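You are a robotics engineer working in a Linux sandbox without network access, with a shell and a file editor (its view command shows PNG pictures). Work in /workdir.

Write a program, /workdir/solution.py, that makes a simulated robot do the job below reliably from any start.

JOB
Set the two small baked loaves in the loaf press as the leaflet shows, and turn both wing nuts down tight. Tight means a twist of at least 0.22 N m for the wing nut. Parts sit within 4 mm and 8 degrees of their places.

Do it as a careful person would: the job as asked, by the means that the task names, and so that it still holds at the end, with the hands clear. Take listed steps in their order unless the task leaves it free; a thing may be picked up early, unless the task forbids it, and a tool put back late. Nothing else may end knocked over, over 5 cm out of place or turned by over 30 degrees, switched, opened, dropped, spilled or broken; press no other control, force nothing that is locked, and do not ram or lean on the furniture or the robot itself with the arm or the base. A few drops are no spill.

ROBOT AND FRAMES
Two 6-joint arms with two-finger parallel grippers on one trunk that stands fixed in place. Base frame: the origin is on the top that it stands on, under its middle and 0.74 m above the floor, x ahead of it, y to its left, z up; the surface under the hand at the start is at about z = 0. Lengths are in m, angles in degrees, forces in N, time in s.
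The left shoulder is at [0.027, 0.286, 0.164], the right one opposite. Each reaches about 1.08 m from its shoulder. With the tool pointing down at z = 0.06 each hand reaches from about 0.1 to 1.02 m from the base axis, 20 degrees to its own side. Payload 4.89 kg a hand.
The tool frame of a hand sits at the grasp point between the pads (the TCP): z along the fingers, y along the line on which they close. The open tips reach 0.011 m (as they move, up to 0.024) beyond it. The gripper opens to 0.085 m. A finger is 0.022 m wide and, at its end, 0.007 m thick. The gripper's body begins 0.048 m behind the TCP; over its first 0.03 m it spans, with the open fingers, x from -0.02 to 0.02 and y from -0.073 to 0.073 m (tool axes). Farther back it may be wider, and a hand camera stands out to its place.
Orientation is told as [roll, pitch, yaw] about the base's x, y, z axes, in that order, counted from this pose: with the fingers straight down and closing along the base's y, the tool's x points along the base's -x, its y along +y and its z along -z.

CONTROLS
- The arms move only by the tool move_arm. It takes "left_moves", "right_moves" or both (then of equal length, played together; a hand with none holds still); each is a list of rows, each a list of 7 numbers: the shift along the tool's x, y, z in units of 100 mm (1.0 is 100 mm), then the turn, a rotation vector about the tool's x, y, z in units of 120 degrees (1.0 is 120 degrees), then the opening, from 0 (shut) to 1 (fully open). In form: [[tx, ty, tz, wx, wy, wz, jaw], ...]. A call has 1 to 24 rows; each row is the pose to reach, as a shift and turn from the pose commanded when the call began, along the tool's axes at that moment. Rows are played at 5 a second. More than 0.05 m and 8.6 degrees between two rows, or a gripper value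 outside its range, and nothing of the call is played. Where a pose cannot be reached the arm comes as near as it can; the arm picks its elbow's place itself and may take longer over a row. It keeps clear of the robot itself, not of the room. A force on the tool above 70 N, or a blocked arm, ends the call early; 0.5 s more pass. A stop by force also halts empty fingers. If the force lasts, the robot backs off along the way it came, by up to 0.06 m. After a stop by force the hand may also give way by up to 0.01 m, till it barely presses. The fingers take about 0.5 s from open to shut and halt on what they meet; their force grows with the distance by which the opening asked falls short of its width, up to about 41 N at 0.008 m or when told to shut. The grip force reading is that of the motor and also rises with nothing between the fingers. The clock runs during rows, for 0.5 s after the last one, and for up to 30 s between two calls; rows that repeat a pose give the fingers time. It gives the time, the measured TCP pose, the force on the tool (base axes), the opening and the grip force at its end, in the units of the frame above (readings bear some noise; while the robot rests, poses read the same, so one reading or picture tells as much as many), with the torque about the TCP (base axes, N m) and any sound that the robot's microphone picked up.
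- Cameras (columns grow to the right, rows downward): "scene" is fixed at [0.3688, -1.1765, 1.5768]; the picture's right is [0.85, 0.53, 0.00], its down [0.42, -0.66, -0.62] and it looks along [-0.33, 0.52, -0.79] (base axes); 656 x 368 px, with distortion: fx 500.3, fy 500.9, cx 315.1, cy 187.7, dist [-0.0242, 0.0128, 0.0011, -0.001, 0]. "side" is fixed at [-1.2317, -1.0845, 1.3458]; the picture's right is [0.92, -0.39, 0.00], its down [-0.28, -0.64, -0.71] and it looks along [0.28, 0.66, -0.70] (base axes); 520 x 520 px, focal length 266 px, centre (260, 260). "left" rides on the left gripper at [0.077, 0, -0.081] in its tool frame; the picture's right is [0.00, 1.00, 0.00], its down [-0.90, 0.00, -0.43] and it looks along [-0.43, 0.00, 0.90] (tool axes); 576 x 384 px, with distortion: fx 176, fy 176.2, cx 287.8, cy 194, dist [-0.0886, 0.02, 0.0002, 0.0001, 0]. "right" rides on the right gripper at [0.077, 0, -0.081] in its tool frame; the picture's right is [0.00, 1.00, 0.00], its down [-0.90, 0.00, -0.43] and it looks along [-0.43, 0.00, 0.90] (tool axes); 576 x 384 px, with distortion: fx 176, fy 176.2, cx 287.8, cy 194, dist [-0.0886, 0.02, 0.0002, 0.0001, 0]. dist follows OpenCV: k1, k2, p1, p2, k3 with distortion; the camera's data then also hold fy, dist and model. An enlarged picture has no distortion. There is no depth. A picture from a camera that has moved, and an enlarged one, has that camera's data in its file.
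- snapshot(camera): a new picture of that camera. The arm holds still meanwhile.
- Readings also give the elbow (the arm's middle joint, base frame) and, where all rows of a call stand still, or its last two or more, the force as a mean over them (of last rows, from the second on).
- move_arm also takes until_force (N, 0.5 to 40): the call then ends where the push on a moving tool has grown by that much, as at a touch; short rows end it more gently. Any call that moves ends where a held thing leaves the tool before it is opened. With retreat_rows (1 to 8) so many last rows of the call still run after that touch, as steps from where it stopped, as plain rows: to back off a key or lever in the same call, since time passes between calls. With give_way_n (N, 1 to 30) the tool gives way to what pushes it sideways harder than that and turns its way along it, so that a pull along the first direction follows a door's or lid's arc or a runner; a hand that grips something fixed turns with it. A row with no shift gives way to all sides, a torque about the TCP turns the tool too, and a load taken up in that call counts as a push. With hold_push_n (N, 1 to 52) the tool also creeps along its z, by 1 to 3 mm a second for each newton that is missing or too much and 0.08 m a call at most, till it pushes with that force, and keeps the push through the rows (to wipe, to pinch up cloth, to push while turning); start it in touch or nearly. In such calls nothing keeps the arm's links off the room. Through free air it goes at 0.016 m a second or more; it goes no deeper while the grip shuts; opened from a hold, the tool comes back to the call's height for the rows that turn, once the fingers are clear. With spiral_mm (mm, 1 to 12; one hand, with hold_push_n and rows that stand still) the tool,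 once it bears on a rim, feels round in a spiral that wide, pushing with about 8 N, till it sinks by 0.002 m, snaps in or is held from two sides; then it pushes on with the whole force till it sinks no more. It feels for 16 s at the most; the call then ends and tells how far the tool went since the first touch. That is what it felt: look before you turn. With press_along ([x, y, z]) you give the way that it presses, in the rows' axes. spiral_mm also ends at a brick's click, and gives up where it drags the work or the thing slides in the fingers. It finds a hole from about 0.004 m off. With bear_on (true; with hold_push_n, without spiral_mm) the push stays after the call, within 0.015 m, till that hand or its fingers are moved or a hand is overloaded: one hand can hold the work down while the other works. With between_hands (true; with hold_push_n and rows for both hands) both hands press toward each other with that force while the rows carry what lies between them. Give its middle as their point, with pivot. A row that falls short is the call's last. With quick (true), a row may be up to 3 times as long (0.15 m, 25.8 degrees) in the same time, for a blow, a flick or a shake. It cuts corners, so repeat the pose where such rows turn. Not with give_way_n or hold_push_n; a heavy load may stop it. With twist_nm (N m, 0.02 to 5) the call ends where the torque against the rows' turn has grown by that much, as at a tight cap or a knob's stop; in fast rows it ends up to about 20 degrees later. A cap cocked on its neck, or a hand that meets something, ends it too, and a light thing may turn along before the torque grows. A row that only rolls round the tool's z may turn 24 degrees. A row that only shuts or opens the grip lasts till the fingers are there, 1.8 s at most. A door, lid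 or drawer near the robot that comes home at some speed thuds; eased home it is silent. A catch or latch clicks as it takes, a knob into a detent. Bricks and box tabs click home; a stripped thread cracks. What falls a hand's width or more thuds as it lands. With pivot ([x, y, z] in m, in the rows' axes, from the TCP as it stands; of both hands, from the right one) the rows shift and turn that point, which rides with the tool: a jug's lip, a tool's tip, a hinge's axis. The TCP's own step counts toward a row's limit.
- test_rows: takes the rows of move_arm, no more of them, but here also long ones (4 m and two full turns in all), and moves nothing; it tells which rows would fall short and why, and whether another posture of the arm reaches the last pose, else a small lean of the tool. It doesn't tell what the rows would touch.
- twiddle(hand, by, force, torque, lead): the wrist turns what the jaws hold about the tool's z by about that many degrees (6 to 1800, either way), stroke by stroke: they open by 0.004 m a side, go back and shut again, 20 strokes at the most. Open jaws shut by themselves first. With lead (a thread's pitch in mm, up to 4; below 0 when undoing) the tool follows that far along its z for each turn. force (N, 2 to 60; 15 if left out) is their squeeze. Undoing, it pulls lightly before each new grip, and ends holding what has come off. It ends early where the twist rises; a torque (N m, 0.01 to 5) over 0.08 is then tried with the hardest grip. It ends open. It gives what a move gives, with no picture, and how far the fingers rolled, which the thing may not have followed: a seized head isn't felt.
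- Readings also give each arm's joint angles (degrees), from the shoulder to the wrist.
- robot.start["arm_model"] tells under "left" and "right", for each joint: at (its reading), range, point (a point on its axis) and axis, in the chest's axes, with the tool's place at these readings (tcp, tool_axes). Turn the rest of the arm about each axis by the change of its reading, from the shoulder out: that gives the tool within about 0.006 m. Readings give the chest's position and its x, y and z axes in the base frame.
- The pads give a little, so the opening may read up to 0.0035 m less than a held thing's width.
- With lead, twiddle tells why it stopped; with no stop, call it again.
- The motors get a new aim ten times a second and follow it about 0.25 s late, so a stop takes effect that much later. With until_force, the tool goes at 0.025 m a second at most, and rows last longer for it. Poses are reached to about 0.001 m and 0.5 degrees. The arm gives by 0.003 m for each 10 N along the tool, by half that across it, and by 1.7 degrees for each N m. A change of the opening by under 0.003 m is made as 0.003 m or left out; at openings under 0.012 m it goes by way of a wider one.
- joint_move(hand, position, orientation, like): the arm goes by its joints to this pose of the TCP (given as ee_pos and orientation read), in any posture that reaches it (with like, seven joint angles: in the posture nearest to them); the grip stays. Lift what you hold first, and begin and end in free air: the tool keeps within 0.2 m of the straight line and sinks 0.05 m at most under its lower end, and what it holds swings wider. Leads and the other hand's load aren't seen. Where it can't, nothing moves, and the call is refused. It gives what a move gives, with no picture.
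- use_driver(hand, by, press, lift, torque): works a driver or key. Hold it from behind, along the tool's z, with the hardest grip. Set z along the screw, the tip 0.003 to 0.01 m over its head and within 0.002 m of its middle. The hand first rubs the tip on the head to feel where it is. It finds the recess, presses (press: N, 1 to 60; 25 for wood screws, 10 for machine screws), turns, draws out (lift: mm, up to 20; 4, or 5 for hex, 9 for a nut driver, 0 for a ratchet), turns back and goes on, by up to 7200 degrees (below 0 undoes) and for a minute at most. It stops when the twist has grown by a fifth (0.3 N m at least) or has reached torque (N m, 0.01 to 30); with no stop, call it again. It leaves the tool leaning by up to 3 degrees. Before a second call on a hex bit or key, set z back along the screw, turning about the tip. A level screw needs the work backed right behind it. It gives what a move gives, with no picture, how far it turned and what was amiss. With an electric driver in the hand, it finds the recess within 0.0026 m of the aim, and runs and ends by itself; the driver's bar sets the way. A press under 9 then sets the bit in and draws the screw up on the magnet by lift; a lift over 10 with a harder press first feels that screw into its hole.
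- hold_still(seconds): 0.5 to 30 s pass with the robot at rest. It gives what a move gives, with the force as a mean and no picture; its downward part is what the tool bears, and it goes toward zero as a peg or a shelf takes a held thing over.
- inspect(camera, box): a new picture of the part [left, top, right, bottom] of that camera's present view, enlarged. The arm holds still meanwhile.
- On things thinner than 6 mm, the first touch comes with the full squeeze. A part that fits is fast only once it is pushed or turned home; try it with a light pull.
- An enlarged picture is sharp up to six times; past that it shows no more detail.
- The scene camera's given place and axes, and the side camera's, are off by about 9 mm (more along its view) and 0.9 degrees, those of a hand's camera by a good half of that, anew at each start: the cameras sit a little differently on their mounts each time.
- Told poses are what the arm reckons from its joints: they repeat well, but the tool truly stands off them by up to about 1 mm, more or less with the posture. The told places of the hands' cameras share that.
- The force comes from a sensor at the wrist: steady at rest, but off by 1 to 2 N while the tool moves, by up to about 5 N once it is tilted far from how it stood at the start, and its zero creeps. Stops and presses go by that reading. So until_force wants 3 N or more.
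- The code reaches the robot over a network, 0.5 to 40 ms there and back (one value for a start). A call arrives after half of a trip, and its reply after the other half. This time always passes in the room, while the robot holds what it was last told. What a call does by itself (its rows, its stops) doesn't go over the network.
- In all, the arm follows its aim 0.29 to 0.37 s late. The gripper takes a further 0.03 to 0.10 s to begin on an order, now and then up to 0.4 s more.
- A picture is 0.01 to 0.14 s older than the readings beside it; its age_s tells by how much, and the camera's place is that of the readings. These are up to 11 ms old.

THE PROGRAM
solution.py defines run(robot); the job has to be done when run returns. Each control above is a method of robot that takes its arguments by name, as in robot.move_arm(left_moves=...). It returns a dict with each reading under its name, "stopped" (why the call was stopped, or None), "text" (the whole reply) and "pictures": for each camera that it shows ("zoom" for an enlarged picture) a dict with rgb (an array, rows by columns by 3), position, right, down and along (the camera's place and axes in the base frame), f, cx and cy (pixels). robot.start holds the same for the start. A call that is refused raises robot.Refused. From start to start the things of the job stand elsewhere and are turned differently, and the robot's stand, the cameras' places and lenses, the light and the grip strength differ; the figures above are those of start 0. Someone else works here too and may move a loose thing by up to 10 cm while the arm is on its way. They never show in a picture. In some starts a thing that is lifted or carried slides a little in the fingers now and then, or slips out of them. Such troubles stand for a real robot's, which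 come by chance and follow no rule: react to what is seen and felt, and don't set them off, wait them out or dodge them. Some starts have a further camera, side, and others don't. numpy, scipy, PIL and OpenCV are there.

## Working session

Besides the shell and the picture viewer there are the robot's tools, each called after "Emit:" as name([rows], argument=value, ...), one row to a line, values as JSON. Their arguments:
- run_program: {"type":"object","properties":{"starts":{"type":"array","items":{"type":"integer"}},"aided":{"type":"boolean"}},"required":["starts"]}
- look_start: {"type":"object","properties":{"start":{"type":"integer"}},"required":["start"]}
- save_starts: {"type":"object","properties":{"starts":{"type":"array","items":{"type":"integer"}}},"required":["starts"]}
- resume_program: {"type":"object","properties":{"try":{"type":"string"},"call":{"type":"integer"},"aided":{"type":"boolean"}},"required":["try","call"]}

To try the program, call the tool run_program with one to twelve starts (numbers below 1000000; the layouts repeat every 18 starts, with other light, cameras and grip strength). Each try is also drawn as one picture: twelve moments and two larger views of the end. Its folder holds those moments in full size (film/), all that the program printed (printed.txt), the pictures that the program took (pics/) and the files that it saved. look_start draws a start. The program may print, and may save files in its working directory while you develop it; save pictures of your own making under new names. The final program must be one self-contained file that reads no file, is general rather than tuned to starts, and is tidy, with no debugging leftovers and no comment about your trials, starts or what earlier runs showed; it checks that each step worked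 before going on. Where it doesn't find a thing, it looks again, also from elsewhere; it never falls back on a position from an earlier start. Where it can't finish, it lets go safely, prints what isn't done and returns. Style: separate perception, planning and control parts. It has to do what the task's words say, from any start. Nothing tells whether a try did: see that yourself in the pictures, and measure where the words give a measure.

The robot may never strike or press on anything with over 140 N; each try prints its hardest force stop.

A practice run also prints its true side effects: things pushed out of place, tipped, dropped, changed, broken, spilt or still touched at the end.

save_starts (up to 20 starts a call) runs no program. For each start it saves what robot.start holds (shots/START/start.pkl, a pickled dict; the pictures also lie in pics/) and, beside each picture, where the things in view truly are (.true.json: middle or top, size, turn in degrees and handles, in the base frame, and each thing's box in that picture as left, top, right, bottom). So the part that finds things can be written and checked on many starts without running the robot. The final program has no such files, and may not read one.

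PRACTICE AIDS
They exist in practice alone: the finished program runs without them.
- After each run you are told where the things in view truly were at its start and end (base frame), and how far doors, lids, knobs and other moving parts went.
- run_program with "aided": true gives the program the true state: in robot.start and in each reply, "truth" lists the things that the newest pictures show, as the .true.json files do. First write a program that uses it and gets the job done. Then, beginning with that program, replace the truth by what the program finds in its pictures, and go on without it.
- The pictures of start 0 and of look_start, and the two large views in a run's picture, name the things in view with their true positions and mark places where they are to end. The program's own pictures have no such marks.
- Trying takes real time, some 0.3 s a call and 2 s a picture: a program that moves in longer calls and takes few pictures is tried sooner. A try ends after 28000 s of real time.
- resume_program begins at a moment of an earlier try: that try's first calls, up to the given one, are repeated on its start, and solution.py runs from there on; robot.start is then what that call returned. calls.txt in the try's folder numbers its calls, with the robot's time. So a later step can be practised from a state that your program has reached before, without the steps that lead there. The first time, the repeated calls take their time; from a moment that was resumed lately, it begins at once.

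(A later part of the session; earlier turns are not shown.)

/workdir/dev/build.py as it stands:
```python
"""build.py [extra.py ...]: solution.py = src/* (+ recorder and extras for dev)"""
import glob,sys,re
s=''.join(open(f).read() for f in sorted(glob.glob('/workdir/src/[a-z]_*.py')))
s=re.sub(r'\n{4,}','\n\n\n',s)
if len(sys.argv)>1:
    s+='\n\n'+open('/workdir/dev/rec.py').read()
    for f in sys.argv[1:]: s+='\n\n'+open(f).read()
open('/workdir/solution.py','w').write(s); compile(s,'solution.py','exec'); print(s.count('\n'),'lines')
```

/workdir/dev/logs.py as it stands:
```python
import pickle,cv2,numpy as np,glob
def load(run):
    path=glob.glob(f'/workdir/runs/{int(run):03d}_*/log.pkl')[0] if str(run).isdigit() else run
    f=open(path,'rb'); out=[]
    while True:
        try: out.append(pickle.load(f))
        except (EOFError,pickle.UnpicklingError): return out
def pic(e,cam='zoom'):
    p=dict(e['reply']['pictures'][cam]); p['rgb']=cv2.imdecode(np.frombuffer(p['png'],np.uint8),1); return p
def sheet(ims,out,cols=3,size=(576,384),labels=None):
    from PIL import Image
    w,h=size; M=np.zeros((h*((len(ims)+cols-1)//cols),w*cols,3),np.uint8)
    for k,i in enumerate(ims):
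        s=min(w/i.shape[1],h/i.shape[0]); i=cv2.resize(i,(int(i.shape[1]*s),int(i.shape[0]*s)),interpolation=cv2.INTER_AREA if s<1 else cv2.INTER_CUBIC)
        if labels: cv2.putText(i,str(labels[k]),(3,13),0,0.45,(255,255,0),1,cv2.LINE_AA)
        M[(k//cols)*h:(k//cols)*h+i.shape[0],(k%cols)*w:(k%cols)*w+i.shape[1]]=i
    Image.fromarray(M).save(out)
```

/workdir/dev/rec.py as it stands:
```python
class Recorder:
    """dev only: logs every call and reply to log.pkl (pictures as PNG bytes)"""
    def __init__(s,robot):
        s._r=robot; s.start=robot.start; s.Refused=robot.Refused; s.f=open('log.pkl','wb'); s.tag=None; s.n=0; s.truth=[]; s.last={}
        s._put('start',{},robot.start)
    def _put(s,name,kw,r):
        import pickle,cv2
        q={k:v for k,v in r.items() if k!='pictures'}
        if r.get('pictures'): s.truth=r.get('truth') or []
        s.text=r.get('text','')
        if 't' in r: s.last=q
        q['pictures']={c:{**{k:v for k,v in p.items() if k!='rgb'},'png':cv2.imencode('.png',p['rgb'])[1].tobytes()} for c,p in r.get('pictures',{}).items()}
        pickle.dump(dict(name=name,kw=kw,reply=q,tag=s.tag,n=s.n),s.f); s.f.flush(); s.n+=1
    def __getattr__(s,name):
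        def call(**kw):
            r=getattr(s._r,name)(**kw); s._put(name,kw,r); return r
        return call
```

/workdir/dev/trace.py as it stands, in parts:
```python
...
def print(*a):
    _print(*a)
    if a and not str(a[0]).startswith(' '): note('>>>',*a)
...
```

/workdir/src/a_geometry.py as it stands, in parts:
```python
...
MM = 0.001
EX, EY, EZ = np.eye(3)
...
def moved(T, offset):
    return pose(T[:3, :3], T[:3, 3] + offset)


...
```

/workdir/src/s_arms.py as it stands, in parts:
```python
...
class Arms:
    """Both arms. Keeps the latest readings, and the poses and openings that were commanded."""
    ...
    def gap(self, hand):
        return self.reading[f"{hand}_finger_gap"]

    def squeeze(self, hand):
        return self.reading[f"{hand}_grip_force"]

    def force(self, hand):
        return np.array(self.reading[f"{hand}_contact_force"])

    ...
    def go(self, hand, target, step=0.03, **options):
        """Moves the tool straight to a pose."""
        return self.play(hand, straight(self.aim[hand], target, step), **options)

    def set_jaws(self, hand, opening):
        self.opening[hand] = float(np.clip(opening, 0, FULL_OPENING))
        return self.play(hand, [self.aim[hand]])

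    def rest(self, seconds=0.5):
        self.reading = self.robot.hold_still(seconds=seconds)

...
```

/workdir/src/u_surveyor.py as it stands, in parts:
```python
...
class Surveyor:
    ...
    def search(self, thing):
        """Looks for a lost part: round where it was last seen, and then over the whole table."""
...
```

View /tmp/s.png

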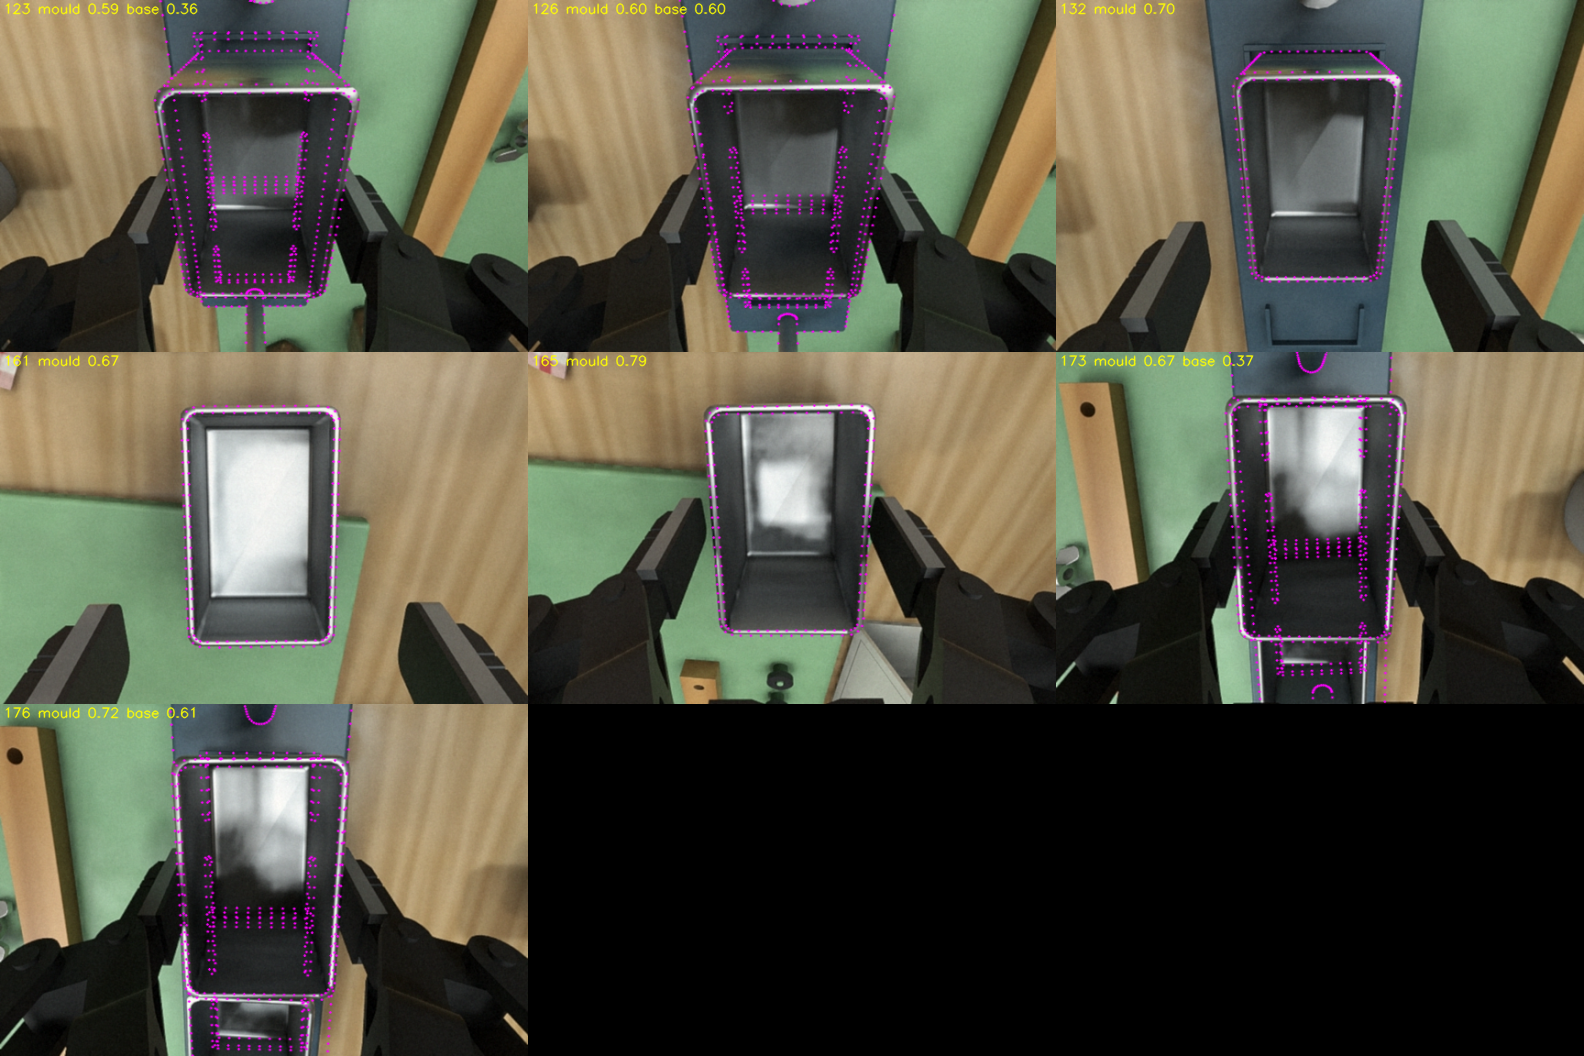

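```bash
cd /workdir && grep -v "cannot play" runs/015_start36/notes.txt | cut -c1-150 | awk '/PICK loaf/{p=1} p' | head -60; python3 - <<'E'
import re,glob,collections,numpy as np
D=collections.defaultdict(list)
for f in glob.glob('runs/015_*/notes.txt'):
    k=None
    for l in open(f):
        m=re.search(r'PICK (\w+)',l)
        if m:k=m[1]
        m=re.search(r'measure_host (\w+) ([\d.]+) seen([\d.]+)',l)
        if m: D[k,m[1]].append((float(m[2]),float(m[3])))
for k,v in D.items(): print(k,len(v),np.percentile(v,[0,10,50,90],axis=0).T.round(2).tolist())
E
```

```text
  286 #256 PICK loaf right [ 272.  -256.6   31. ] cost 0.0+0.0+0.1 tilt 0/1 
  291 #260   fit refit loaf 0.78 seen1.00 d [-0.2  0.9  0.1 -0.   0.  -0.1] err[-0.2  0.3 -0.9] yaw-0.3 tilt0.1/0
  295 #262   feel False left [0.  0.3 0.1] dF [0.  0.1 0.2]
  296 #264   fit refit loaf 0.75 seen1.00 d [ 0.1  0.3  0.2 -0.  -0.  -0. ] err[-0.1  0.6 -0.7] yaw-0.3 tilt0.2/0
  296 #264   fit refit loaf 0.76 seen1.00 d [-0.1 -0.2  0.2 -0.   0.   0. ] err[-0.2  0.4 -0.5] yaw-0.2 tilt0.2/0
  299 #266 >>> Setback: a loaf is not between the fingers.
  302 #269 SEARCH loaf [ 271.7 -255.6   31.6]
  311 #285   found [ 274.5 -259.    30.9] err[ 3.5 -4.  -1.1] yaw-0.7 tilt0.2/0
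  311 #286 PICK loaf right [ 274.5 -259.    30.9] cost 0.0+0.0+0.1 tilt 0/1 
  317 #290   fit refit loaf 0.53 seen1.00 d [-1.6  1.9  0.  -0.  -0.   0.8] err[ 1.9 -2.1 -1. ] yaw0.1 tilt0.2/0
  321 #292   feel False left [ 0.6  0.3 -0. ] dF [0.  0.3 0.3]
  322 #294   fit refit loaf 0.44 seen1.00 d [-1.1  2.2  0.   0.  -0.   4.5] err[ 0.8  0.1 -1. ] yaw4.6 tilt0.2/0
  322 #294   fit refit loaf 0.43 seen1.00 d [-0.1 -0.1 -0.   0.  -0.   0.2] err[ 0.6 -0.  -1. ] yaw4.8 tilt0.2/0
  325 #297 >>> Setback: a loaf is not between the fingers.
  329 #300 SEARCH loaf [ 271.4 -255.4   47.9]
  337 #316   found [ 273.8 -258.5   31. ] err[ 2.8 -2.5 -1. ] yaw-0.7 tilt0.1/0
  337 #317 PICK loaf right [ 380.3 -195.6   31.3] cost 0.0+0.1+0.1 tilt 0/1 
  343 #321   fit refit loaf 0.73 seen1.00 d [-0.7  0.7  0.  -0.   0.   0.1] err[-0.4  0.2 -0.6] yaw-0.0 tilt0.0/0
  348 #323   feel False left [ 0.1 -0.2  0.2] dF [0.3 0.6 0.5]
  349 #325   fit refit loaf 0.70 seen1.00 d [-0.1 -0.1  0.1 -0.1  0.   0. ] err[-0.5  0.1 -0.6] yaw0.0 tilt0.1/0
  349 #325   fit refit loaf 0.72 seen1.00 d [ 0.  -0.   0.1 -0.1  0.1 -0. ] err[-0.5  0.1 -0.5] yaw-0.0 tilt0.2/0
  352 #327 >>> Setback: a loaf is not between the fingers.
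  355 #330 REFRESH
  382 #367   lost []
  382 #368 PICK loaf right [ 382.3 -195.3   31.3] cost 0.0+0.1+0.1 tilt 0/1 
  402 #372   fit refit loaf 0.45 seen1.00 d [-0.7  0.5 -0.  -0.  -0.   1.1] err[ 2.6  0.2 -0.7] yaw0.5 tilt0.1/0
  406 #374   feel False left [-0.5 -0.   0.3] dF [ 0.5 -0.3 -0.6]
  407 #376   fit refit loaf 0.50 seen1.00 d [-0.3  0.1 -0.  -0.   0.  -0. ] err[ 2.3  0.3 -0.8] yaw0.5 tilt0.1/0
  407 #376   fit refit loaf 0.48 seen1.00 d [ 0.1 -0.1  0.  -0.   0.   0. ] err[ 2.4  0.2 -0.8] yaw0.6 tilt0.1/0
  411 #379   held gap 39.0 N 0.8 F [ 0.8 -0.6 -1.7]
  416 #383   fit measure_host mould 0.53 seen0.37 d [ 1.4  0.5  0.  -0.  -0.  -0.2] err[-0.4 -0.4  0.3] yaw-0.4 tilt0.7/0
  418 #386   fit measure_host mould 0.60 seen0.38 d [ 0.5  0.1  0.1 -0.  -0.  -0.2] err[ 0.1 -0.3  0.3] yaw-0.6 tilt0.7/0
  424 #388   feel False left [-0.4  0.2  0.2] dF [ 0.2 -0.5 -0.2]
  428 #392   fit check_seat loaf 0.55 seen0.73 d [-0.6  6.  -2.2 -2.5  4.1  0.1] err[ 0.4  6.9 -2.9] yaw0.8 tilt4.3/0
  428 #392 >>> Setback: a loaf does not sit right.
  432 #396 PICK loaf right [ 272.8 -257.6   31.3] cost 0.0+0.0+0.1 tilt 0/1 
  436 #400   fit refit loaf 0.47 seen1.00 d [-0.5  0.6  0.1 -0.  -0.   1.5] err[ 1.3 -1.1 -0.7] yaw1.0 tilt0.2/0
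  440 #402   feel False left [-0.8 -0.8  0.7] dF [-0.1  0.2 -0.2]
  441 #404   fit refit loaf 0.46 seen1.00 d [-1.   2.  -0.1 -0.   0.   3.8] err[ 0.2  0.9 -0.7] yaw4.8 tilt0.2/0
  441 #404   fit refit loaf 0.44 seen1.00 d [-0.1 -0.2 -0.  -0.   0.   0.1] err[ 0.1  0.8 -0.8] yaw4.9 tilt0.2/0
  444 #407 >>> Setback: a loaf is not between the fingers.
  448 #410 SEARCH loaf [ 270.2 -255.6   43.6]
  456 #426   found [ 275.7 -257.2   30.9] err[ 2.7 -2.2 -1.1] yaw-0.8 tilt0.1/0
  456 #427 PICK loaf right [ 275.7 -257.2   30.9] cost 0.0+0.0+0.1 tilt 0/1 
  461 #431   fit refit loaf 0.52 seen1.00 d [-1.2  1.5  0.1 -0.  -0.   1.1] err[ 1.5 -0.7 -1. ] yaw0.2 tilt0.1/0
  465 #433   feel False left [ 0.1  0.4 -0. ] dF [-0.1  0.1  0.3]
  466 #435   fit refit loaf 0.44 seen1.00 d [-1.6  1.8  0.1  0.  -0.   4.4] err[-0.1  1.1 -0.9] yaw4.6 tilt0.1/0
  466 #435   fit refit loaf 0.43 seen1.00 d [-0.  -0.   0.   0.   0.   0.2] err[-0.2  1.  -0.9] yaw4.8 tilt0.1/0
  469 #437 >>> Setback: a loaf is not between the fingers.
  472 #440 REFRESH
  497 #477   lost ['loaf']
  497 #477 SEARCH loaf [252.4 -28.1  51.1]
  522 #493   found [255.1 -12.6  51.4] err[ 3.1 22.4 -2.6] yaw-45.5 tilt89.8/0
  529 #497 PICK loaf left [ 275.2 -256.5   30.9] cost 0.0+0.5+0.1 tilt 0/1 
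  536 #502   fit refit loaf 0.50 seen1.00 d [-2.3 -0.3 -0.  -0.  -0.1 -0.6] err[-0.1 -2.8 -1.1] yaw-1.1 tilt0.1/0
  541 #504   feel False left [ 0.4 -0.6  0.1] dF [-0.4  0.1 -0.2]
  542 #506   fit refit loaf 0.48 seen1.00 d [-0.6 -0.2 -0.   0.  -0.1 -0. ] err[-0.6 -3.  -1.2] yaw-1.1 tilt0.2/0
  542 #506   fit refit loaf 0.47 seen1.00 d [ 0.2  0.1 -0.   0.  -0.1 -0. ] err[-0.4 -3.  -1.2] yaw-1.1 tilt0.2/0
  545 #509 >>> Setback: a loaf is not between the fingers.
  548 #512 SEARCH loaf [ 273.4 -257.    46.8]
('mould', 'base') 31 [[0.3, 0.33, 0.47, 0.7], [0.05, 0.09, 0.17, 0.31]]
('loaf', 'mould') 22 [[0.51, 0.53, 0.6, 0.69], [0.34, 0.37, 0.39, 0.44]]
('plate', 'mould') 20 [[0.49, 0.53, 0.59, 0.65], [0.35, 0.36, 0.44, 0.5]]
('spacer', 'plate') 12 [[0.65, 0.68, 0.78, 0.91], [0.14, 0.22, 0.26, 0.6]]
('bar', 'base') 6 [[0.85, 0.9, 0.94, 0.95], [0.04, 0.06, 0.09, 0.09]]
('washer', 'base') 12 [[0.65, 0.67, 0.76, 0.87], [0.02, 0.02, 0.07, 0.16]]
('wing', 'base') 38 [[0.0, 0.54, 0.72, 0.8], [0.0, 0.03, 0.15, 0.28]]
```

```bash
cd /workdir && cat /tmp/l1.py; python3 /tmp/l1.py runs/015_start36 263 270 right | cut -c1-260; python3 dev/pics.py 015_start36 259 263 289 293 320 324 371 375 391 -n
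```

```text
import sys,pickle,numpy as np
np.set_printoptions(precision=4,suppress=True,linewidth=200)
f=open(sys.argv[1]+'/log.pkl','rb'); L=[]
while True:
    try: L.append(pickle.load(f))
    except EOFError: break
a,b=int(sys.argv[2]),int(sys.argv[3]); h=sys.argv[4] if len(sys.argv)>4 else 'left'
for e in L[a:b]:
    r=e['reply']; kw=dict(e['kw']); rows=kw.pop(h+'_moves',None); kw.pop('left_moves',None); kw.pop('right_moves',None)
    print(e['n'],e['name'],kw,'rows',None if rows is None else (len(rows),np.array(rows[-1])),'t',r.get('t'),r.get(h+'_ee_pos'),r.get(h+'_orientation'),r.get(h+'_contact_force'),r.get(h+'_finger_gap'),(r.get('stopped') or '')[:150])
263 inspect {'camera': 'right', 'box': [167, 150, 406, 309]} rows None t None None None None None 
264 move_arm {} rows (2, array([ 0.0001, -0.0007,  0.0115, -0.0001, -0.0003, -0.0005,  0.7176])) t 297.1 [0.2717, -0.2555, 0.0584] [-0.2, 0.2, 40.7] [0.2, -0.1, 1.2] 0.0611 
265 move_arm {} rows (1, array([0.    , 0.    , 0.    , 0.    , 0.    , 0.    , 0.4647])) t 298.7 [0.2718, -0.2555, 0.0583] [-0.1, 0.3, 40.7] [0.5, -0.1, 0.2] 0.0413 stopped in row 1 (right hand): the held thing left the tool; the commanded pose is now the mea
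266 move_arm {} rows (1, array([0.    , 0.    , 0.    , 0.    , 0.    , 0.    , 0.6271])) t 299.8 [0.2718, -0.2555, 0.0582] [-0.1, 0.3, 40.7] [0.2, -0.3, 0.0] 0.0531 
267 move_arm {} rows (3, array([ 0.0024, -0.0008, -0.45  ,  0.    ,  0.    ,  0.    ,  0.6271])) t 301.0 [0.2713, -0.2553, 0.1032] [-0.2, 0.2, 40.7] [0.8, 0.1, 0.0] 0.0531 
268 hold_still {'seconds': 0.5} rows None t 302.1 [0.2714, -0.2553, 0.103] [-0.2, 0.3, 40.7] [0.7, 0.0, -0.3] 0.0531 
269 test_rows {} rows (12, array([-0.7952,  0.9215, -1.4873,  0.0358,  0.0752, -0.4097,  0.6271])) t None None None None None 
```

View /tmp/s.png

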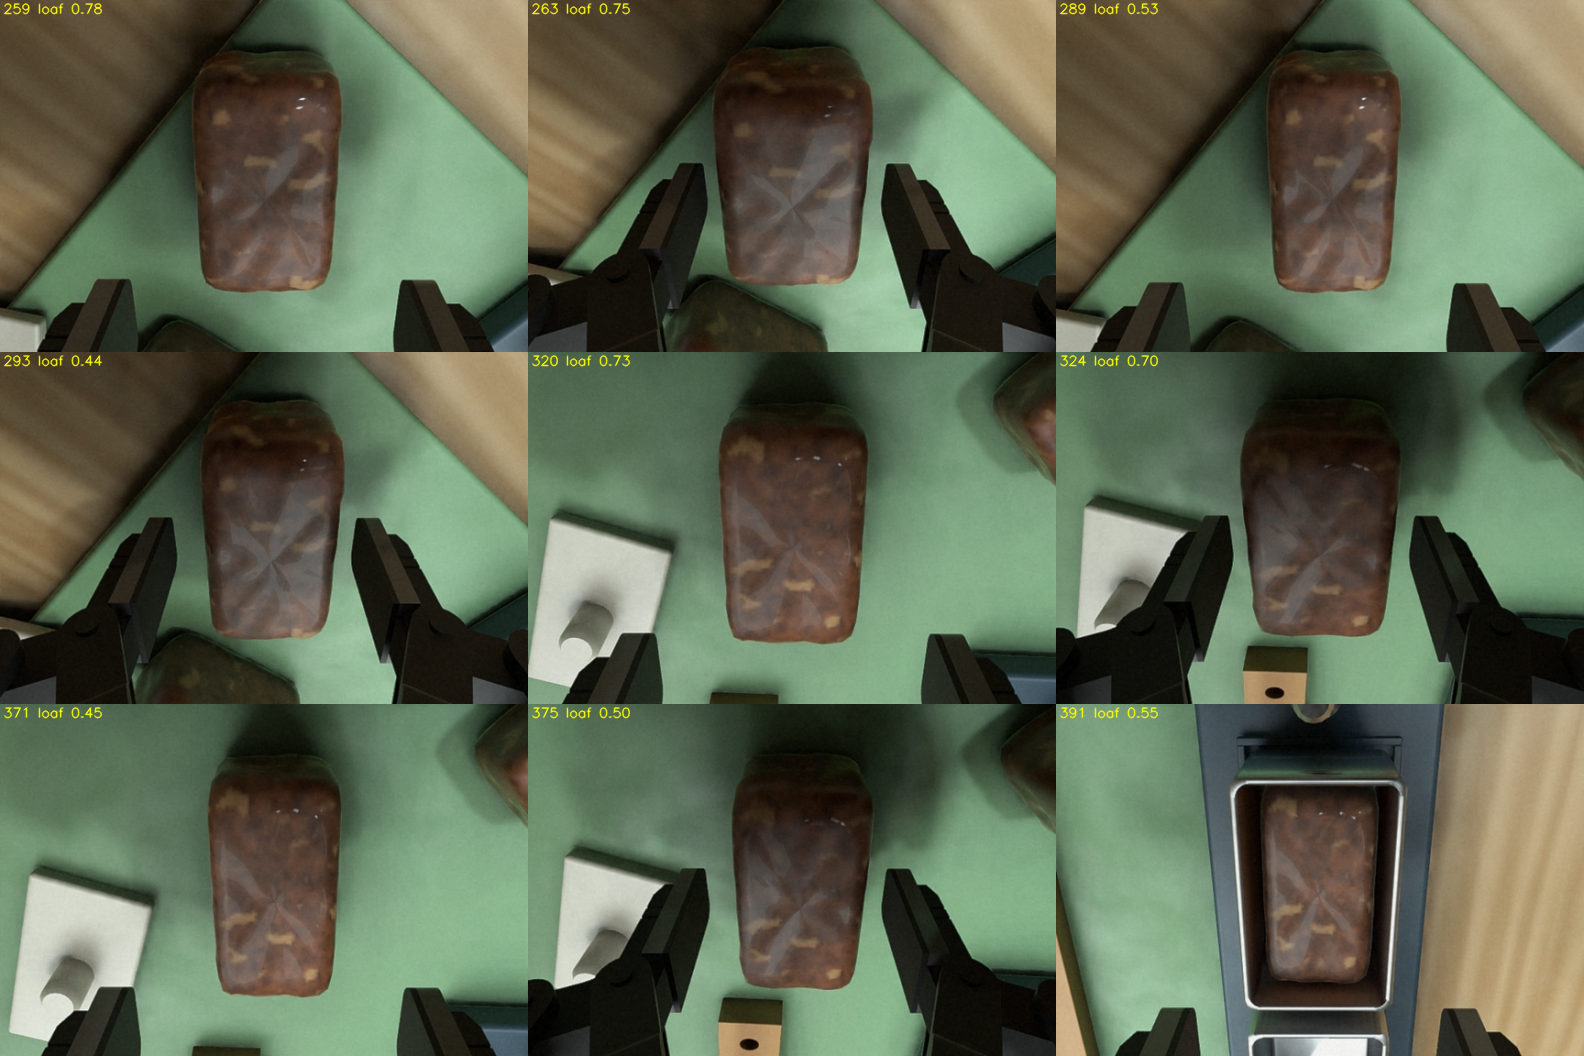

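```bash
cd /workdir && cat > /tmp/lf.py <<'E'
import pickle,glob,sys
for d in sorted(sum((glob.glob('runs/%s*/log.pkl'%a) for a in sys.argv[1:]),[])):
    f=open(d,'rb'); L=[]
    while True:
        try: e=pickle.load(f); e['reply'].pop('pictures',0); L.append(e)
        except EOFError: break
    out=[]; prev={}; cur=None
    for e in L:
        for h in('left','right'):
            r=e['kw'].get(h+'_moves')
            if r and e['name']=='move_arm':
                o=round(r[-1][6]*85,1); R=e['reply']
                if 36<o<47:
                    if prev.get(h)!=o: out.append(f"\n   {h[0]} #{e['n']} {prev.get(h)}->{o}:"); cnt=0
                    cnt+=1
                    if cnt<6: out.append(f"{R[h+'_finger_gap']*1e3:.1f}/{R[h+'_grip_force']}"+('!' if 'left the' in (R['stopped'] or '') else ''))
                prev[h]=o
    s=' '.join(out); print(d[5:-8],'\n'.join(l for l in s.split('\n') if '->46.0' not in l and '->41.0' not in l and '->39.0' not in l)[:900])
E
python3 /tmp/lf.py 00[4-7] 010 011 015
```

```text
004_start7 
005_start7 
   l #75 0.0->46.8: 47.3/0.1 47.3/0.0 
   l #78 46.8->38.2: 38.4/0.0 38.4/0.0 38.4/0.0 
   l #90 0.0->38.2: 38.8/0.0 38.8/0.1 
   r #147 60.0->45.0: 46.1/1.8 45.6/0.8! 46.4/3.3 
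   r #153 60.0->44.0: 44.9/1.8 44.9/1.2! 45.6/3.5
006_start7 
   l #31 0.0->46.8: 47.3/0.1 47.3/0.1 
   l #34 46.8->38.2: 38.4/0.1 38.4/0.0 38.4/0.2 
   l #42 0.0->38.2: 38.8/0.0 38.8/0.0 
   r #122 60.0->43.0: 44.0/1.7 43.5/1.7 43.5/2.0 
   r #130 60.0->42.0: 42.8/3.1 42.3/2.3 42.3/2.0 
   r #138 60.0->40.0: 41.7/3.3 41.7/2.7 42.0/3.9 
   r #146 60.0->38.0: 39.9/6.1 39.6/5.2 39.6/5.1
007_start0 
007_start3 
007_start6 
010_start0 
010_start1 
010_start6 
011_start0 
   r #136 61.0->39.5: 40.0/5.8 40.0/5.7 39.7/5.0 39.7/4.8 39.7/5.1 
   r #158 61.0->39.5: 40.8/4.6 40.8/4.1 40.8/3.4 40.8/3.4 40.8/3.3 
   l #289 41.0->38.0: 38.1/0.1 38.1/0.0 38.1/0.0 38.1/0.0 
   l #311 33.0->38.0: 38.1/0.3 38.1/0.0 38.1/0.1 38.1/0.0
011_start1 
   l #133 61.0->39.5: 40.9/4.5 40.3/3.3 40.3/3.6 40.3/4.3 40.3/3.4 
   r #157 61.0->39.5: 41.6/3.7 39.9/0.0! 
   r #182 61.0->39.5: 41.3/3.5 41.3/3.4 41.3/3.5 41.3/3.4 41.3/3.9 
   r #220 25.0->36.4: 36.3/0.0 36.3/0.1 
   r #245 25.0->36.4: 36.3/0.0 37.0/0.0 
   l #475 41.0->38.0: 38.0/0.0 38.0/0.1 38.0/0.0 38.0/0.0 
   l #497 33.0->38.0: 38.3/0.1 38.3/0.0 38.3/0.0 38.3/0.0
011_start6 
   r #114 61.0->39.5: 38.9/8.2 38.9/6.5 38.9/7.0 38.9/6.5 38.9/7.0 
   r #139 61.0->39.5: 40.8/4.9 40.8/3.5 40.8/4.2 40.8/4.5 40.8/3.6 
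   r #194 61.0->39.5: 40.8/4.6 40.8/3.9 40.8/3.8 40.8/3.5 40.8/4.0 
   r #273 61.0->39.5: 40.8/4.2 40.8/3.9 40.8/4.0 40.8/4.0 40.8/4.1 
   l #337 61.0->39.5: 40.4/5.6 40.4/4.0 40.4/4.1 40.4/3.9 40.4/3.8
015_start36 
   r #265 61.0->39.5: 41.3/0.1! 
   r #295 61.0->39.5: 40.0/2.2 39.7/1.4! 
   r #326 61.0->39.5: 40.0/0.8! 
   r #377 61.0->39.5: 39.0/1.8 39.0/0.8 39.0/1.1 39.0/1.6 39.0/1.2 
   r #405 61.0->39.5: 40.0/1.8 39.7/1.2! 
   r #436 61.0->39.5: 39.7/1.1! 
   l #507 61.0->39.5: 39.7/1.2 39.7/1.2! 
   l #546 61.0->39.5: 40.0/1.1 40.0/1.1! 
   l #585 61.0->39.5: 38.7/1.1 38.7/0.4 38.7/0.6 38.7/0.8 38.7/1.3
015_start38 
   r #393 61.0->39.5: 40.8/5.2 40.5/4.0 40.5/4.3 40.5/4.1 40.5/4.3 
   r #419 61.0->39.5: 40.5/4.4 40.5/4.0 40.5/3.9 40.5/4.4 40.5/4.2 
   l #564 41.0->38.0: 38.1/0.0 38.1/0.0 38.1/0.1 38.1/0.1 
   l #591 33.0->38.0: 38.4/0.1 38.4/0.0 38.4/0.1 38.4/0.0
015_start39 
   r #231 61.0->39.5: 40.8/4.9 40.8/4.0 40.8/4.0 40.8/4.5 40.8/4.6 
   r #256 61.0->39.5: 41.3/4.6 40.8/4.2 40.8/2.8 40.8/3.7 40.8/3.3 
   r #321 25.0->36.7: 36.7/0.1 36.7/0.1 36.7/0.0 
   l #434 41.0->38.0: 38.4/0.0 38.4/0.0 38.4/0.1 38.4/0.1 
   l #459 33.0->38.0: 38.4/0.0 38.4/0.1 38.4/0.0 38.4/0.1 36.7/0.0
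015_start40 
   r #244 61.0->39.5: 40.9/4.3 40.9/3.8 39.1/0.0! 39.1/0.1 39.1/0.0 
   r #298 61.0->39.5: 40.9/4.2 40.9/3.7 40.9/3.5 40.9/3.9 40.9/3.9
015_start42 
   r #320 61.0->39.5: 41.3/4.4 41.3/3.1 41.3/3.3 41.3/3.6 41.3/3.3 
   r #345 61.0->39.5: 40.8/4.2 40.8/3.7 40.8/3.4 40.8/3.5 40.8/4.1 
   l #512 41.0->38.0: 38.5/0.0 38.5/0.0 38.5/0.1 38.5/0.1 
   l #537 33.0->38.0: 37.5/0.0 37.5/0.0 37.5/0.0 37.5/0.1
015_start43 
   r #321 61.0->39.5: 41.2/3.5 41.2/3.4 41.2/3.0 41.2/3.7 41.2/3.5 
   r #370 61.0->39.5: 37.7/15.1 40.9/3.0! 
   r #401 61.0->39.5: 40.9/2.4 40.9/1.7 40.9/1.8 40.9/2.1 40.9/2.1 
   r #442 25.0->36.9: 36.8/0.1 36.8/0.1 
   r #470 25.0->36.9: 36.8/0.0 36.8/0.0 
   r #498 25.0->36.9: 36.8/0.0 36.8/0.0 36.8/0.1 36.8/0.1 36.8/0.0
```

```bash
cd /workdir && cat > dev/e10.py <<'E'
def run(robot):
    arms=Arms(robot); hand='right'
    def j(o):
        st=arms.set_jaws(hand,o*MM); a=f"{arms.gap(hand)*1e3:.1f}/{arms.squeeze(hand)}"; arms.rest()
        return f"{o}: {a} {arms.gap(hand)*1e3:.1f}/{arms.squeeze(hand)}{'!' if st else ''}"
    for last in (44,43,42,41,40,39,38,37,36,44):
        arms.set_jaws(hand,0.058); out=[j(last+k*3.2) for k in (3,2,1,0)]
        arms.go(hand,moved(arms.aim[hand],0.01*EZ),0.005); arms.rest(); f=arms.force(hand)[2]; g=f"{arms.gap(hand)*1e3:.1f}/{arms.squeeze(hand)}"
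        arms.go(hand,moved(arms.aim[hand],-0.01*EZ),0.005)
        print(' | '.join(out[1:]),'lift',f,g)
E
python3 dev/build.py dev/e10.py
```

```text
2282 lines
```

Emit:
resume_program(try="015_start36", call=264, aided=true)

```text
start 36: the program ran to its end; ended at 437 s after 120 calls; force stops 0; side effects: pr loaf1 broken; picture: runs/016_start36/film.png
truly, at the start (base frame, m): press base middle [0.202, 0.012, 0.078], turned -99.0 degrees; press bar middle [0.397, 0.045, 0.019], turned -90.0 degrees; press mould middle [0.463, 0.392, 0.038], turned -85.0 degrees; small baked loaf middle [0.38, -0.195, 0.032], turned -87.0 degrees; pressing plate middle [0.461, -0.141, 0.027], turned -105.0 degrees; wooden spacer middle [0.215, 0.211, 0.027], turned 89.0 degrees; black washer middle [0.47, 0.185, 0.022], turned -90.0 degrees; press mould middle [0.401, 0.278, 0.039], turned 159.0 degrees; small baked loaf middle [0.272, -0.256, 0.032], turned 41.0 degrees; pressing plate middle [0.441, -0.301, 0.025], turned -53.0 degrees; wooden spacer middle [0.237, 0.354, 0.027], turned 123.0 degrees; black washer middle [0.47, 0.13, 0.022], turned -90.0 degrees; wing nut middle [0.47, 0.065, 0.023], turned -90.0 degrees; wing nut middle [0.439, 0.044, 0.02], turned -88.0 degrees; loaf press leaflet middle [0.626, 0.037, 0.133], turned -90.0 degrees; green board middle [0.365, 0.045, 0.013], turned -90.0 degrees
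truly, at the end (base frame, m): press base middle [0.251, 0.016, 0.08], turned -90.0 degrees; press bar middle [0.397, 0.045, 0.019], turned -90.0 degrees; press mould middle [0.252, -0.035, 0.057], turned -90.0 degrees; small baked loaf middle [0.38, -0.195, 0.032], turned -87.0 degrees; pressing plate middle [0.461, -0.141, 0.027], turned -105.0 degrees; wooden spacer middle [0.215, 0.211, 0.027], turned 89.0 degrees; black washer middle [0.47, 0.185, 0.022], turned -90.0 degrees; press mould middle [0.252, 0.067, 0.057], turned 90.0 degrees; small baked loaf middle [0.271, -0.256, 0.032], turned 41.0 degrees; pressing plate middle [0.441, -0.302, 0.025], turned -53.0 degrees; wooden spacer middle [0.237, 0.354, 0.027], turned 123.0 degrees; black washer middle [0.47, 0.13, 0.022], turned -90.0 degrees; wing nut middle [0.47, 0.065, 0.023], turned -90.0 degrees; wing nut middle [0.439, 0.044, 0.02], turned -88.0 degrees; green board middle [0.365, 0.045, 0.013], turned -90.0 degrees
50.4: 49.9/0.1 49.9/0.1 | 47.2: 47.4/0.5 47.4/0.8 | 44.0: 43.2/2.1 43.2/2.3 lift -1.8 43.2/1.7
49.4: 49.9/0.0 49.9/0.0 | 46.2: 46.4/0.4 46.4/0.9 | 43.0: 43.5/1.1 43.5/0.7! lift -0.1 43.5/0.8
48.4: 48.3/0.0 48.3/0.1 | 45.2: 45.4/0.5 45.4/0.2 | 42.0: 40.6/2.6 40.6/3.0 lift -2.0 40.3/2.4
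47.4: 47.7/0.2 47.7/0.0 | 44.2: 43.2/1.1 43.2/1.2 | 41.0: 40.6/2.5 40.6/2.8 lift -1.6 40.6/2.2
46.4: 46.7/0.2 46.7/0.0 | 43.2: 42.2/1.6 42.2/1.8 | 40.0: 40.3/3.0 40.3/2.9 lift -1.9 40.3/2.2
45.4: 45.4/0.6 45.4/0.6 | 42.2: 42.2/0.1 42.2/1.0! | 39.0: 38.7/3.1 38.7/3.4 lift -2.1 38.4/2.7
44.4: 44.5/0.1 44.5/0.1 | 41.2: 40.6/2.9 40.6/2.3 | 38.0: 38.1/3.5 38.1/3.4 lift -2.1 38.1/3.0
43.4: 44.2/0.3 44.2/0.6 | 40.2: 39.0/3.3 39.0/2.9 | 37.0: 37.8/4.3 37.8/4.7 lift -1.5 37.8/4.4
42.4: 42.2/0.8 42.9/0.4 | 39.2: 38.7/3.3 38.7/3.2 | 36.0: 38.1/0.0 35.5/2.5! lift -2.0 35.2/1.8
50.4: 50.6/0.1 50.6/0.1 | 47.2: 47.4/0.0 47.4/0.0 | 44.0: 44.5/0.1 44.5/0.0 lift -0.3 44.5/0.0
```

```bash
cd /workdir && cat > dev/sb.py <<'E'
"""sb.py RUN [before] [after]: the notes round each setback"""
import sys,re
L=[l.rstrip()[:170] for l in open(f'/workdir/runs/{sys.argv[1]}/notes.txt') if 'cannot play' not in l]
b=int(sys.argv[2]) if len(sys.argv)>2 else 3; a=int(sys.argv[3]) if len(sys.argv)>3 else 0; most=int(sys.argv[4]) if len(sys.argv)>4 else 6
idx=[i for i,l in enumerate(L) if 'Setback' in l][:most]; show=set()
for i in idx:
    show|=set(range(max(0,i-b),min(len(L),i+a+1))); p=[j for j in range(i) if 'PICK' in L[j]]; show|=set(p[-1:])
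for i in sorted(show): print(L[i])
E
python3 dev/sb.py 015_start39 3 1 9; echo; python3 dev/sb.py 015_start40 3 3 4
```

```text
  167 #138 PICK mould left [425.1 280.3  39. ] cost 0.0+0.0+0.2 tilt 0/0
  190 #154   fit _measure_hold mould 0.59 seen0.76 d [-0.6  0.1 -0.7 -1.6 -0.5  1.3] err[-1.6  0.2  3.7] yaw1.1 tilt1.7/0
  190 #154   in hand d [ 0.1 -0.6  0.7 -0.5 -1.6 -1.3]
  190 #154   fit measure_host base 0.33 seen0.14 d [ 0.6  1.1  0.  -0.  -0.  -1.9] err[-0.7 -0.2  0.5] yaw-2.1 tilt0.3/0
  190 #154 >>> Setback: a base is not where it was.
  192 #156 SEARCH base [248.7  34.7  80.5]
  364 #297 PICK plate right [ 473.1 -110.4   27.1] cost 0.0+0.1+0.3 tilt 0/1
  385 #315   fit measure_host mould 0.61 seen0.50 d [-0.3 -0.  -0.1 -0.  -0.   0.1] err[0.1 0.3 1.6] yaw0.0 tilt0.5/0
  388 #317   feel False left [-0.5  0.   0.1] dF [-0.3 -0.4 -0.1]
  392 #321   fit check_seat plate 0.62 seen0.83 d [-0.8 -2.4  3.9 -1.8  2.2  0.1] err[-0.5 -0.9  4.2] yaw-0.1 tilt2.4/0
  392 #321 >>> Setback: a plate does not sit right.
  402 #328 PICK plate left [250.5  85.1  93.2] cost 0.0+0.1+0.1 tilt 2/1
  588 #483 PICK wing nut left [492.9 -38.3  21.3] cost 0.0+0.3+3.6 tilt 14/75
  614 #502   fit _measure_hold wing nut 0.88 seen0.95 d [ 0.1 -0.   0.  -0.1 -0.1  0.1] err[ 0.3 -1.3  0.2] yaw-0.4 tilt0.2/1
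  614 #502   in hand d [ 0.  -0.  -0.1  0.1 -0.1  0.1]
  614 #502   fit measure_host base 0.00 seen0.00 d [0. 0. 0. 0. 0. 0.] err[-0.  -1.9  1.1] yaw-0.3 tilt0.1/0
  614 #502 >>> Setback: a base is not where it was.
  617 #504 SEARCH base [250.   34.1  81.1]
  633 #523 REFRESH
  648 #543 >>> Setback: the left hand was stopped on its way.
  649 #544 >>> Setback: a wing nut is not between the fingers.
  651 #546 REFRESH
  673 #583 SEARCH base [250.   34.1  81.1]
  691 #599 REFRESH
  717 #636   lost ['base', 'bar', 'mould', 'mould', 'plate', 'plate', 'loaf', 'loaf', 'spacer', 'spacer', 'washer', 'washer']
  717 #636 >>> Setback: a base is not to be found.
  727 #638 SEARCH base [250.   34.1  81.1]
  803 #717 PICK wing nut left [447.8  64.5  20.9] cost 0.8+0.7+2.5 tilt 29/60
  812 #723   feel False left [-0.4  0.1  0.2] dF [ 0.5  0.5 -0.2]
  813 #725   fit refit wing nut 0.82 seen1.00 d [ 0.6 -0.2 -0.  -1.1 -0.   0.1] err[ 0.8 -1.   0.7] yaw0.2 tilt89.7/90
  813 #725   fit refit wing nut 0.75 seen1.00 d [-0.3  0.1 -0.   0.2  0.1 -0. ] err[ 0.5 -0.9  0.7] yaw0.2 tilt89.8/90
  816 #727 >>> Setback: a wing nut is not between the fingers.
  819 #730 SEARCH wing nut [448.7  64.4  21.7]
  829 #747 PICK wing nut left [391.3  83.7  22.6] cost 0.0+0.1+0.3 tilt 0/0
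  853 #765   fit _measure_hold wing nut 0.89 seen0.92 d [-0.2 -0.   0.  -0.1  0.5 -0.2] err[-0.6 -1.5  0.6] yaw-0.0 tilt0.4/2
  853 #765   in hand d [ 0.  -0.2 -0.   0.5  0.1  0.2]
  853 #765   fit measure_host base 0.00 seen0.00 d [0. 0. 0. 0. 0. 0.] err[ 0.7 -0.9  0.8] yaw-0.4 tilt0.1/0
  853 #765 >>> Setback: a base is not where it was.
  855 #767 SEARCH base [250.7  35.1  80.8]
  942 #876 PICK wing nut right [ 250.5 -174.7   22.4] cost 0.0+0.1+0.1 tilt 0/0
 1146 #974   feel False left [ 0.6 -0.  -0.7] dF [-0.4 -0.2 -0.4]
 1151 #976   turn 225 135 {'hold_push_n': 5}  tw 0.04 F [-0.2 -3.8  6. ] h 9.1 gap 42.0
 1162 #980   turn 315 135 {'hold_push_n': 5}  tw 0.04 F [  5.7 -10.2   5.9] h 8.8 gap 42.0
 1163 #981 >>> Setback: the robot refused a move: row 1 steps farther than a row can; nothing moved.
 1169 #995   fit measure_host base 0.72 seen0.03 d [ 0.1 -0.5  0.  -0.  -0.   0.1] err[ 0.9 -0.2  0.4] yaw0.1 tilt0.0/0

  197 #235 PICK loaf right [ 498.1 -287.1   32.5] cost 0.0+0.0+0.1 tilt 5/1
  208 #243   fit refit loaf 0.80 seen1.00 d [ 0.1  1.   0.1  1.8 -1.3  0.3] err[0.4 0.8 0.5] yaw0.2 tilt3.1/0
  208 #243   fit refit loaf 0.79 seen1.00 d [ 0.   0.2 -0.1  0.5  0.  -0.1] err[0.4 0.8 0.4] yaw0.1 tilt3.3/0
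  211 #246   held gap 40.9 N 3.8 F [ 0.2  0.  -1.7]
  215 #249 >>> Setback: the right hand was stopped on its way.
  217 #251 PUT DOWN
  226 #261   feel False left [0.1 0.1 0.1] dF [ 0.5  0.1 -0.3]
  230 #265 PICK loaf right [ 339.  -224.6   30. ] cost 0.0+0.0+0.1 tilt 0/1
  233 #269   fit refit loaf 0.01 seen1.00 d [-3.8 -0.9 -0.  -0.  -0.   7.3] err[-125.8  -49.4   -2. ] yaw63.3 tilt0.1/0
  233 #269 >>> Setback: a loaf is not where it was.
  237 #272 SEARCH loaf [ 339.  -224.6   30. ]
  244 #288   found [ 461.1 -176.2   31. ] err[ 0.1 -0.2 -1. ] yaw0.2 tilt0.2/0
  244 #289 PICK loaf right [ 461.1 -176.2   31. ] cost 0.0+0.1+0.1 tilt 0/1
  265 #307   fit measure_host mould 0.66 seen0.38 d [-0.1  0.1  0.  -0.   0.1  0.5] err[-0.2 -0.7 -0. ] yaw0.8 tilt1.3/0
  271 #309   feel False left [-0.3 -0.   0.1] dF [0.4 0.  0. ]
  275 #313   fit check_seat loaf 0.72 seen0.77 d [-1.   3.3  1.3 -1.6  1.1 -2.3] err[0.1 0.1 0.2] yaw0.7 tilt2.6/0
  275 #313 >>> Setback: a loaf does not sit right.
  278 #316 REFRESH
  304 #353   lost ['loaf']
  304 #353 SEARCH loaf [ 212.6 -288.1   32.5]
  328 #369 REFRESH
  353 #406   lost ['loaf']
  353 #406 >>> Setback: a loaf is not to be found.
  371 #408 SEARCH loaf [ 212.6 -288.1   32.5]
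  380 #424 REFRESH
  406 #461   lost ['loaf']
```

```bash
cd /workdir && python3 dev/sb.py 015_start38 3 1 8; grep -n "force" runs/015_start38/calls.txt | grep -v until | head -3; echo; python3 dev/sb.py 015_start43 2 0 5
```

```text
  104 #85 PICK mould left [415.  340.4  38.6] cost 0.0+0.0+0.1 tilt 0/0
  160 #127   feel True left [0.7 0.7 7. ] dF [0.7 0.5 1.8]
  163 #129   feel True left [0.3 0.6 6.6] dF [0.  0.7 2.2]
  165 #131   feel True left [0.4 0.4 6.9] dF [-0.7 -0.1  1.5]
  165 #131 >>> Setback: a mould does not go into its place.
  167 #133 PUT DOWN
  565 #615 PICK wing nut left [418.1  80.6  20.5] cost 0.5+0.7+2.3 tilt 30/60
  577 #621   feel False left [ 0.2 -0.3 -0.3] dF [-0.4 -0.3 -0.1]
  578 #623   fit refit wing nut 0.83 seen1.00 d [-0.3 -0.3 -0.   0.3  0.1 -0.2] err[-0.8 -0.1  0.4] yaw-0.6 tilt90.4/90
  578 #623   fit refit wing nut 0.81 seen1.00 d [ 0.4  0.6 -0.2  0.4 -0.2  0.4] err[-0.4  0.4  0.2] yaw-0.3 tilt90.8/90
  581 #625 >>> Setback: a wing nut is not between the fingers.
  585 #628 SEARCH wing nut [415.8  80.9  23.2]
  646 #678 PICK wing nut left [411.6  78.9  20.7] cost 0.0+0.2+3.7 tilt 14/75
  672 #697   fit _measure_hold wing nut 0.80 seen0.94 d [ 0.2 -0.   0.   0.1 -0.7 -1.8] err[1.  0.3 0. ] yaw3.5 tilt0.6/2
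  672 #697   in hand d [ 0.   0.1 -0.1 -1.6 -0.3 -1.1]
  672 #697   fit measure_host base 0.00 seen0.00 d [-2.1  3.4  0.1 -0.1 -0.  -0.1] err[-3.3  2.9  1. ] yaw0.8 tilt0.2/0
  672 #697 >>> Setback: a base is not where it was.
  674 #699 SEARCH base [243.9  94.3  81. ]
  746 #773 PICK wing nut right [ 250.8 -125.8   20.5] cost 0.0+0.2+3.7 tilt 15/75
  757 #779   feel False left [-0.2 -0.2 -0.1] dF [-0.5  0.3 -0.2]
  758 #781   fit refit wing nut 0.84 seen1.00 d [-0.5 -0.   0.1 -0.7  0.6 -0.7] err[ 0.2 -0.4  0.5] yaw0.1 tilt90.7/90
  758 #781   fit refit wing nut 0.79 seen1.00 d [ 0.2 -0.2 -0.1 -0.3 -0.2 -0.2] err[ 0.5 -0.5  0.3] yaw0.1 tilt91.1/90
  760 #783 >>> Setback: a wing nut is not between the fingers.
  764 #786 REFRESH
  790 #824 PICK wing nut right [ 230.5 -158.4   20.5] cost 0.0+0.2+3.7 tilt 13/75
  806 #832   fit refit wing nut 0.81 seen1.00 d [ 0.1 -0.2  0.1 -0.6 -0.7 -0.9] err[ 0.5 -0.5  0.3] yaw-1.0 tilt90.1/90
  806 #832   fit refit wing nut 0.80 seen1.00 d [-0.   0.1  0.1  0.5 -0.4  0.5] err[ 0.5 -0.5  0.3] yaw-0.4 tilt90.5/90
  810 #835   held gap 41.1 N 39.3 F [ 0.   0.3 -2.2]
  816 #838 >>> Setback: a wing nut is not between the fingers.
  819 #841 SEARCH wing nut [244.8 -30.3 184.5]
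  859 #907 PICK wing nut right [ 124.5 -199.2    8.5] cost 0.8+3.1+2.4 tilt 30/60
  871 #911   fit refit wing nut 0.84 seen1.00 d [-0.  -0.2 -0.   0.1  0.2  0.8] err[ 0.3 -0.4  0.5] yaw0.2 tilt89.5/90
  875 #913   feel True left [0.4 1.1 1.4] dF [ 0.7 -0.1  0.6]
  875 #913 >>> Setback: the fingers met something on the way to a wing nut.
  878 #917 PICK wing nut right [ 124.3 -199.4    8.5] cost 0.5+3.3+2.4 tilt 29/60
  888 #922   fit refit wing nut 0.84 seen1.00 d [-0.2  0.5  0.  -0.5 -0.2 -0.4] err[0.2 0.1 0.4] yaw-0.0 tilt90.0/90
  892 #924   feel True left [ 0.3 -0.3  1.6] dF [-0.4 -0.9  1. ]
  892 #924 >>> Setback: the fingers met something on the way to a wing nut.
  896 #927 REFRESH
  896 #933 >>> Setback: the right hand finds no free way.
  899 #937 PICK wing nut right [ 124.2 -198.9    8.4] cost 0.5+3.3+2.4 tilt 30/60

  139 #194 PICK mould left [406.2 327.2  38.4] cost 0.0+0.0+0.2 tilt 0/0
  153 #203   fit refit mould 0.63 seen1.00 d [ 0.1 -0.3  0.1 -0.1 -0.1 -0.1] err[ 0.4  0.9 -0.4] yaw0.4 tilt0.5/0
  157 #206   held gap 58.0 N 21.4 F [-0.4  0.2 -1.5]
  157 #212 >>> Setback: the left hand finds no free way.
  172 #228 PICK mould left [390.2 294.9  38.7] cost 0.0+0.0+0.2 tilt 0/0
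  194 #244   in hand d [-0.  -0.3  0.5  0.4 -1.2  0.2]
  194 #244   fit measure_host base 0.31 seen0.17 d [-0.1  0.4  0.2 -0.2  0.  -0.2] err[-0.3 -0.1  0.5] yaw-0.3 tilt0.2/0
  194 #244 >>> Setback: a base is not where it was.
  307 #361 PICK loaf right [ 145.1 -243.8   31.3] cost 0.5+0.6+0.8 tilt 30/30
  319 #369   fit refit loaf 0.76 seen1.00 d [-0.1 -0.2  0.1  0.  -0.  -0. ] err[-0.3 -0.4 -0.5] yaw-0.6 tilt0.3/0
  319 #369   fit refit loaf 0.77 seen1.00 d [ 0.1  0.1  0.1 -0.  -0.   0. ] err[-0.2 -0.3 -0.4] yaw-0.6 tilt0.3/0
  322 #372 >>> Setback: a loaf is not between the fingers.
  368 #418 PICK plate right [ 462.6 -289.5   21.1] cost 0.0+0.1+0.1 tilt 7/1
  400 #438   feel False left [-0.2 -0.3  0.1] dF [0.  0.1 0.5]
  403 #442   fit check_seat plate 0.65 seen0.81 d [-1.2 -2.3  4.6  0.3  2.1  0. ] err[-1.1 -2.5  3.9] yaw0.1 tilt2.4/0
  403 #442 >>> Setback: a plate does not sit right.
  407 #446 PICK plate right [193.9 -59.5  92.9] cost 0.0+0.1+0.1 tilt 2/1
  432 #466   feel False left [-0.2 -0.2 -0.3] dF [ 0.1 -0.9  0. ]
  436 #470   fit check_seat plate 0.64 seen0.82 d [-0.8 -2.2  4.8 -0.1  2.2  0.1] err[-1.  -2.4  4. ] yaw0.3 tilt2.5/0
  436 #470 >>> Setback: a plate does not sit right.
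```

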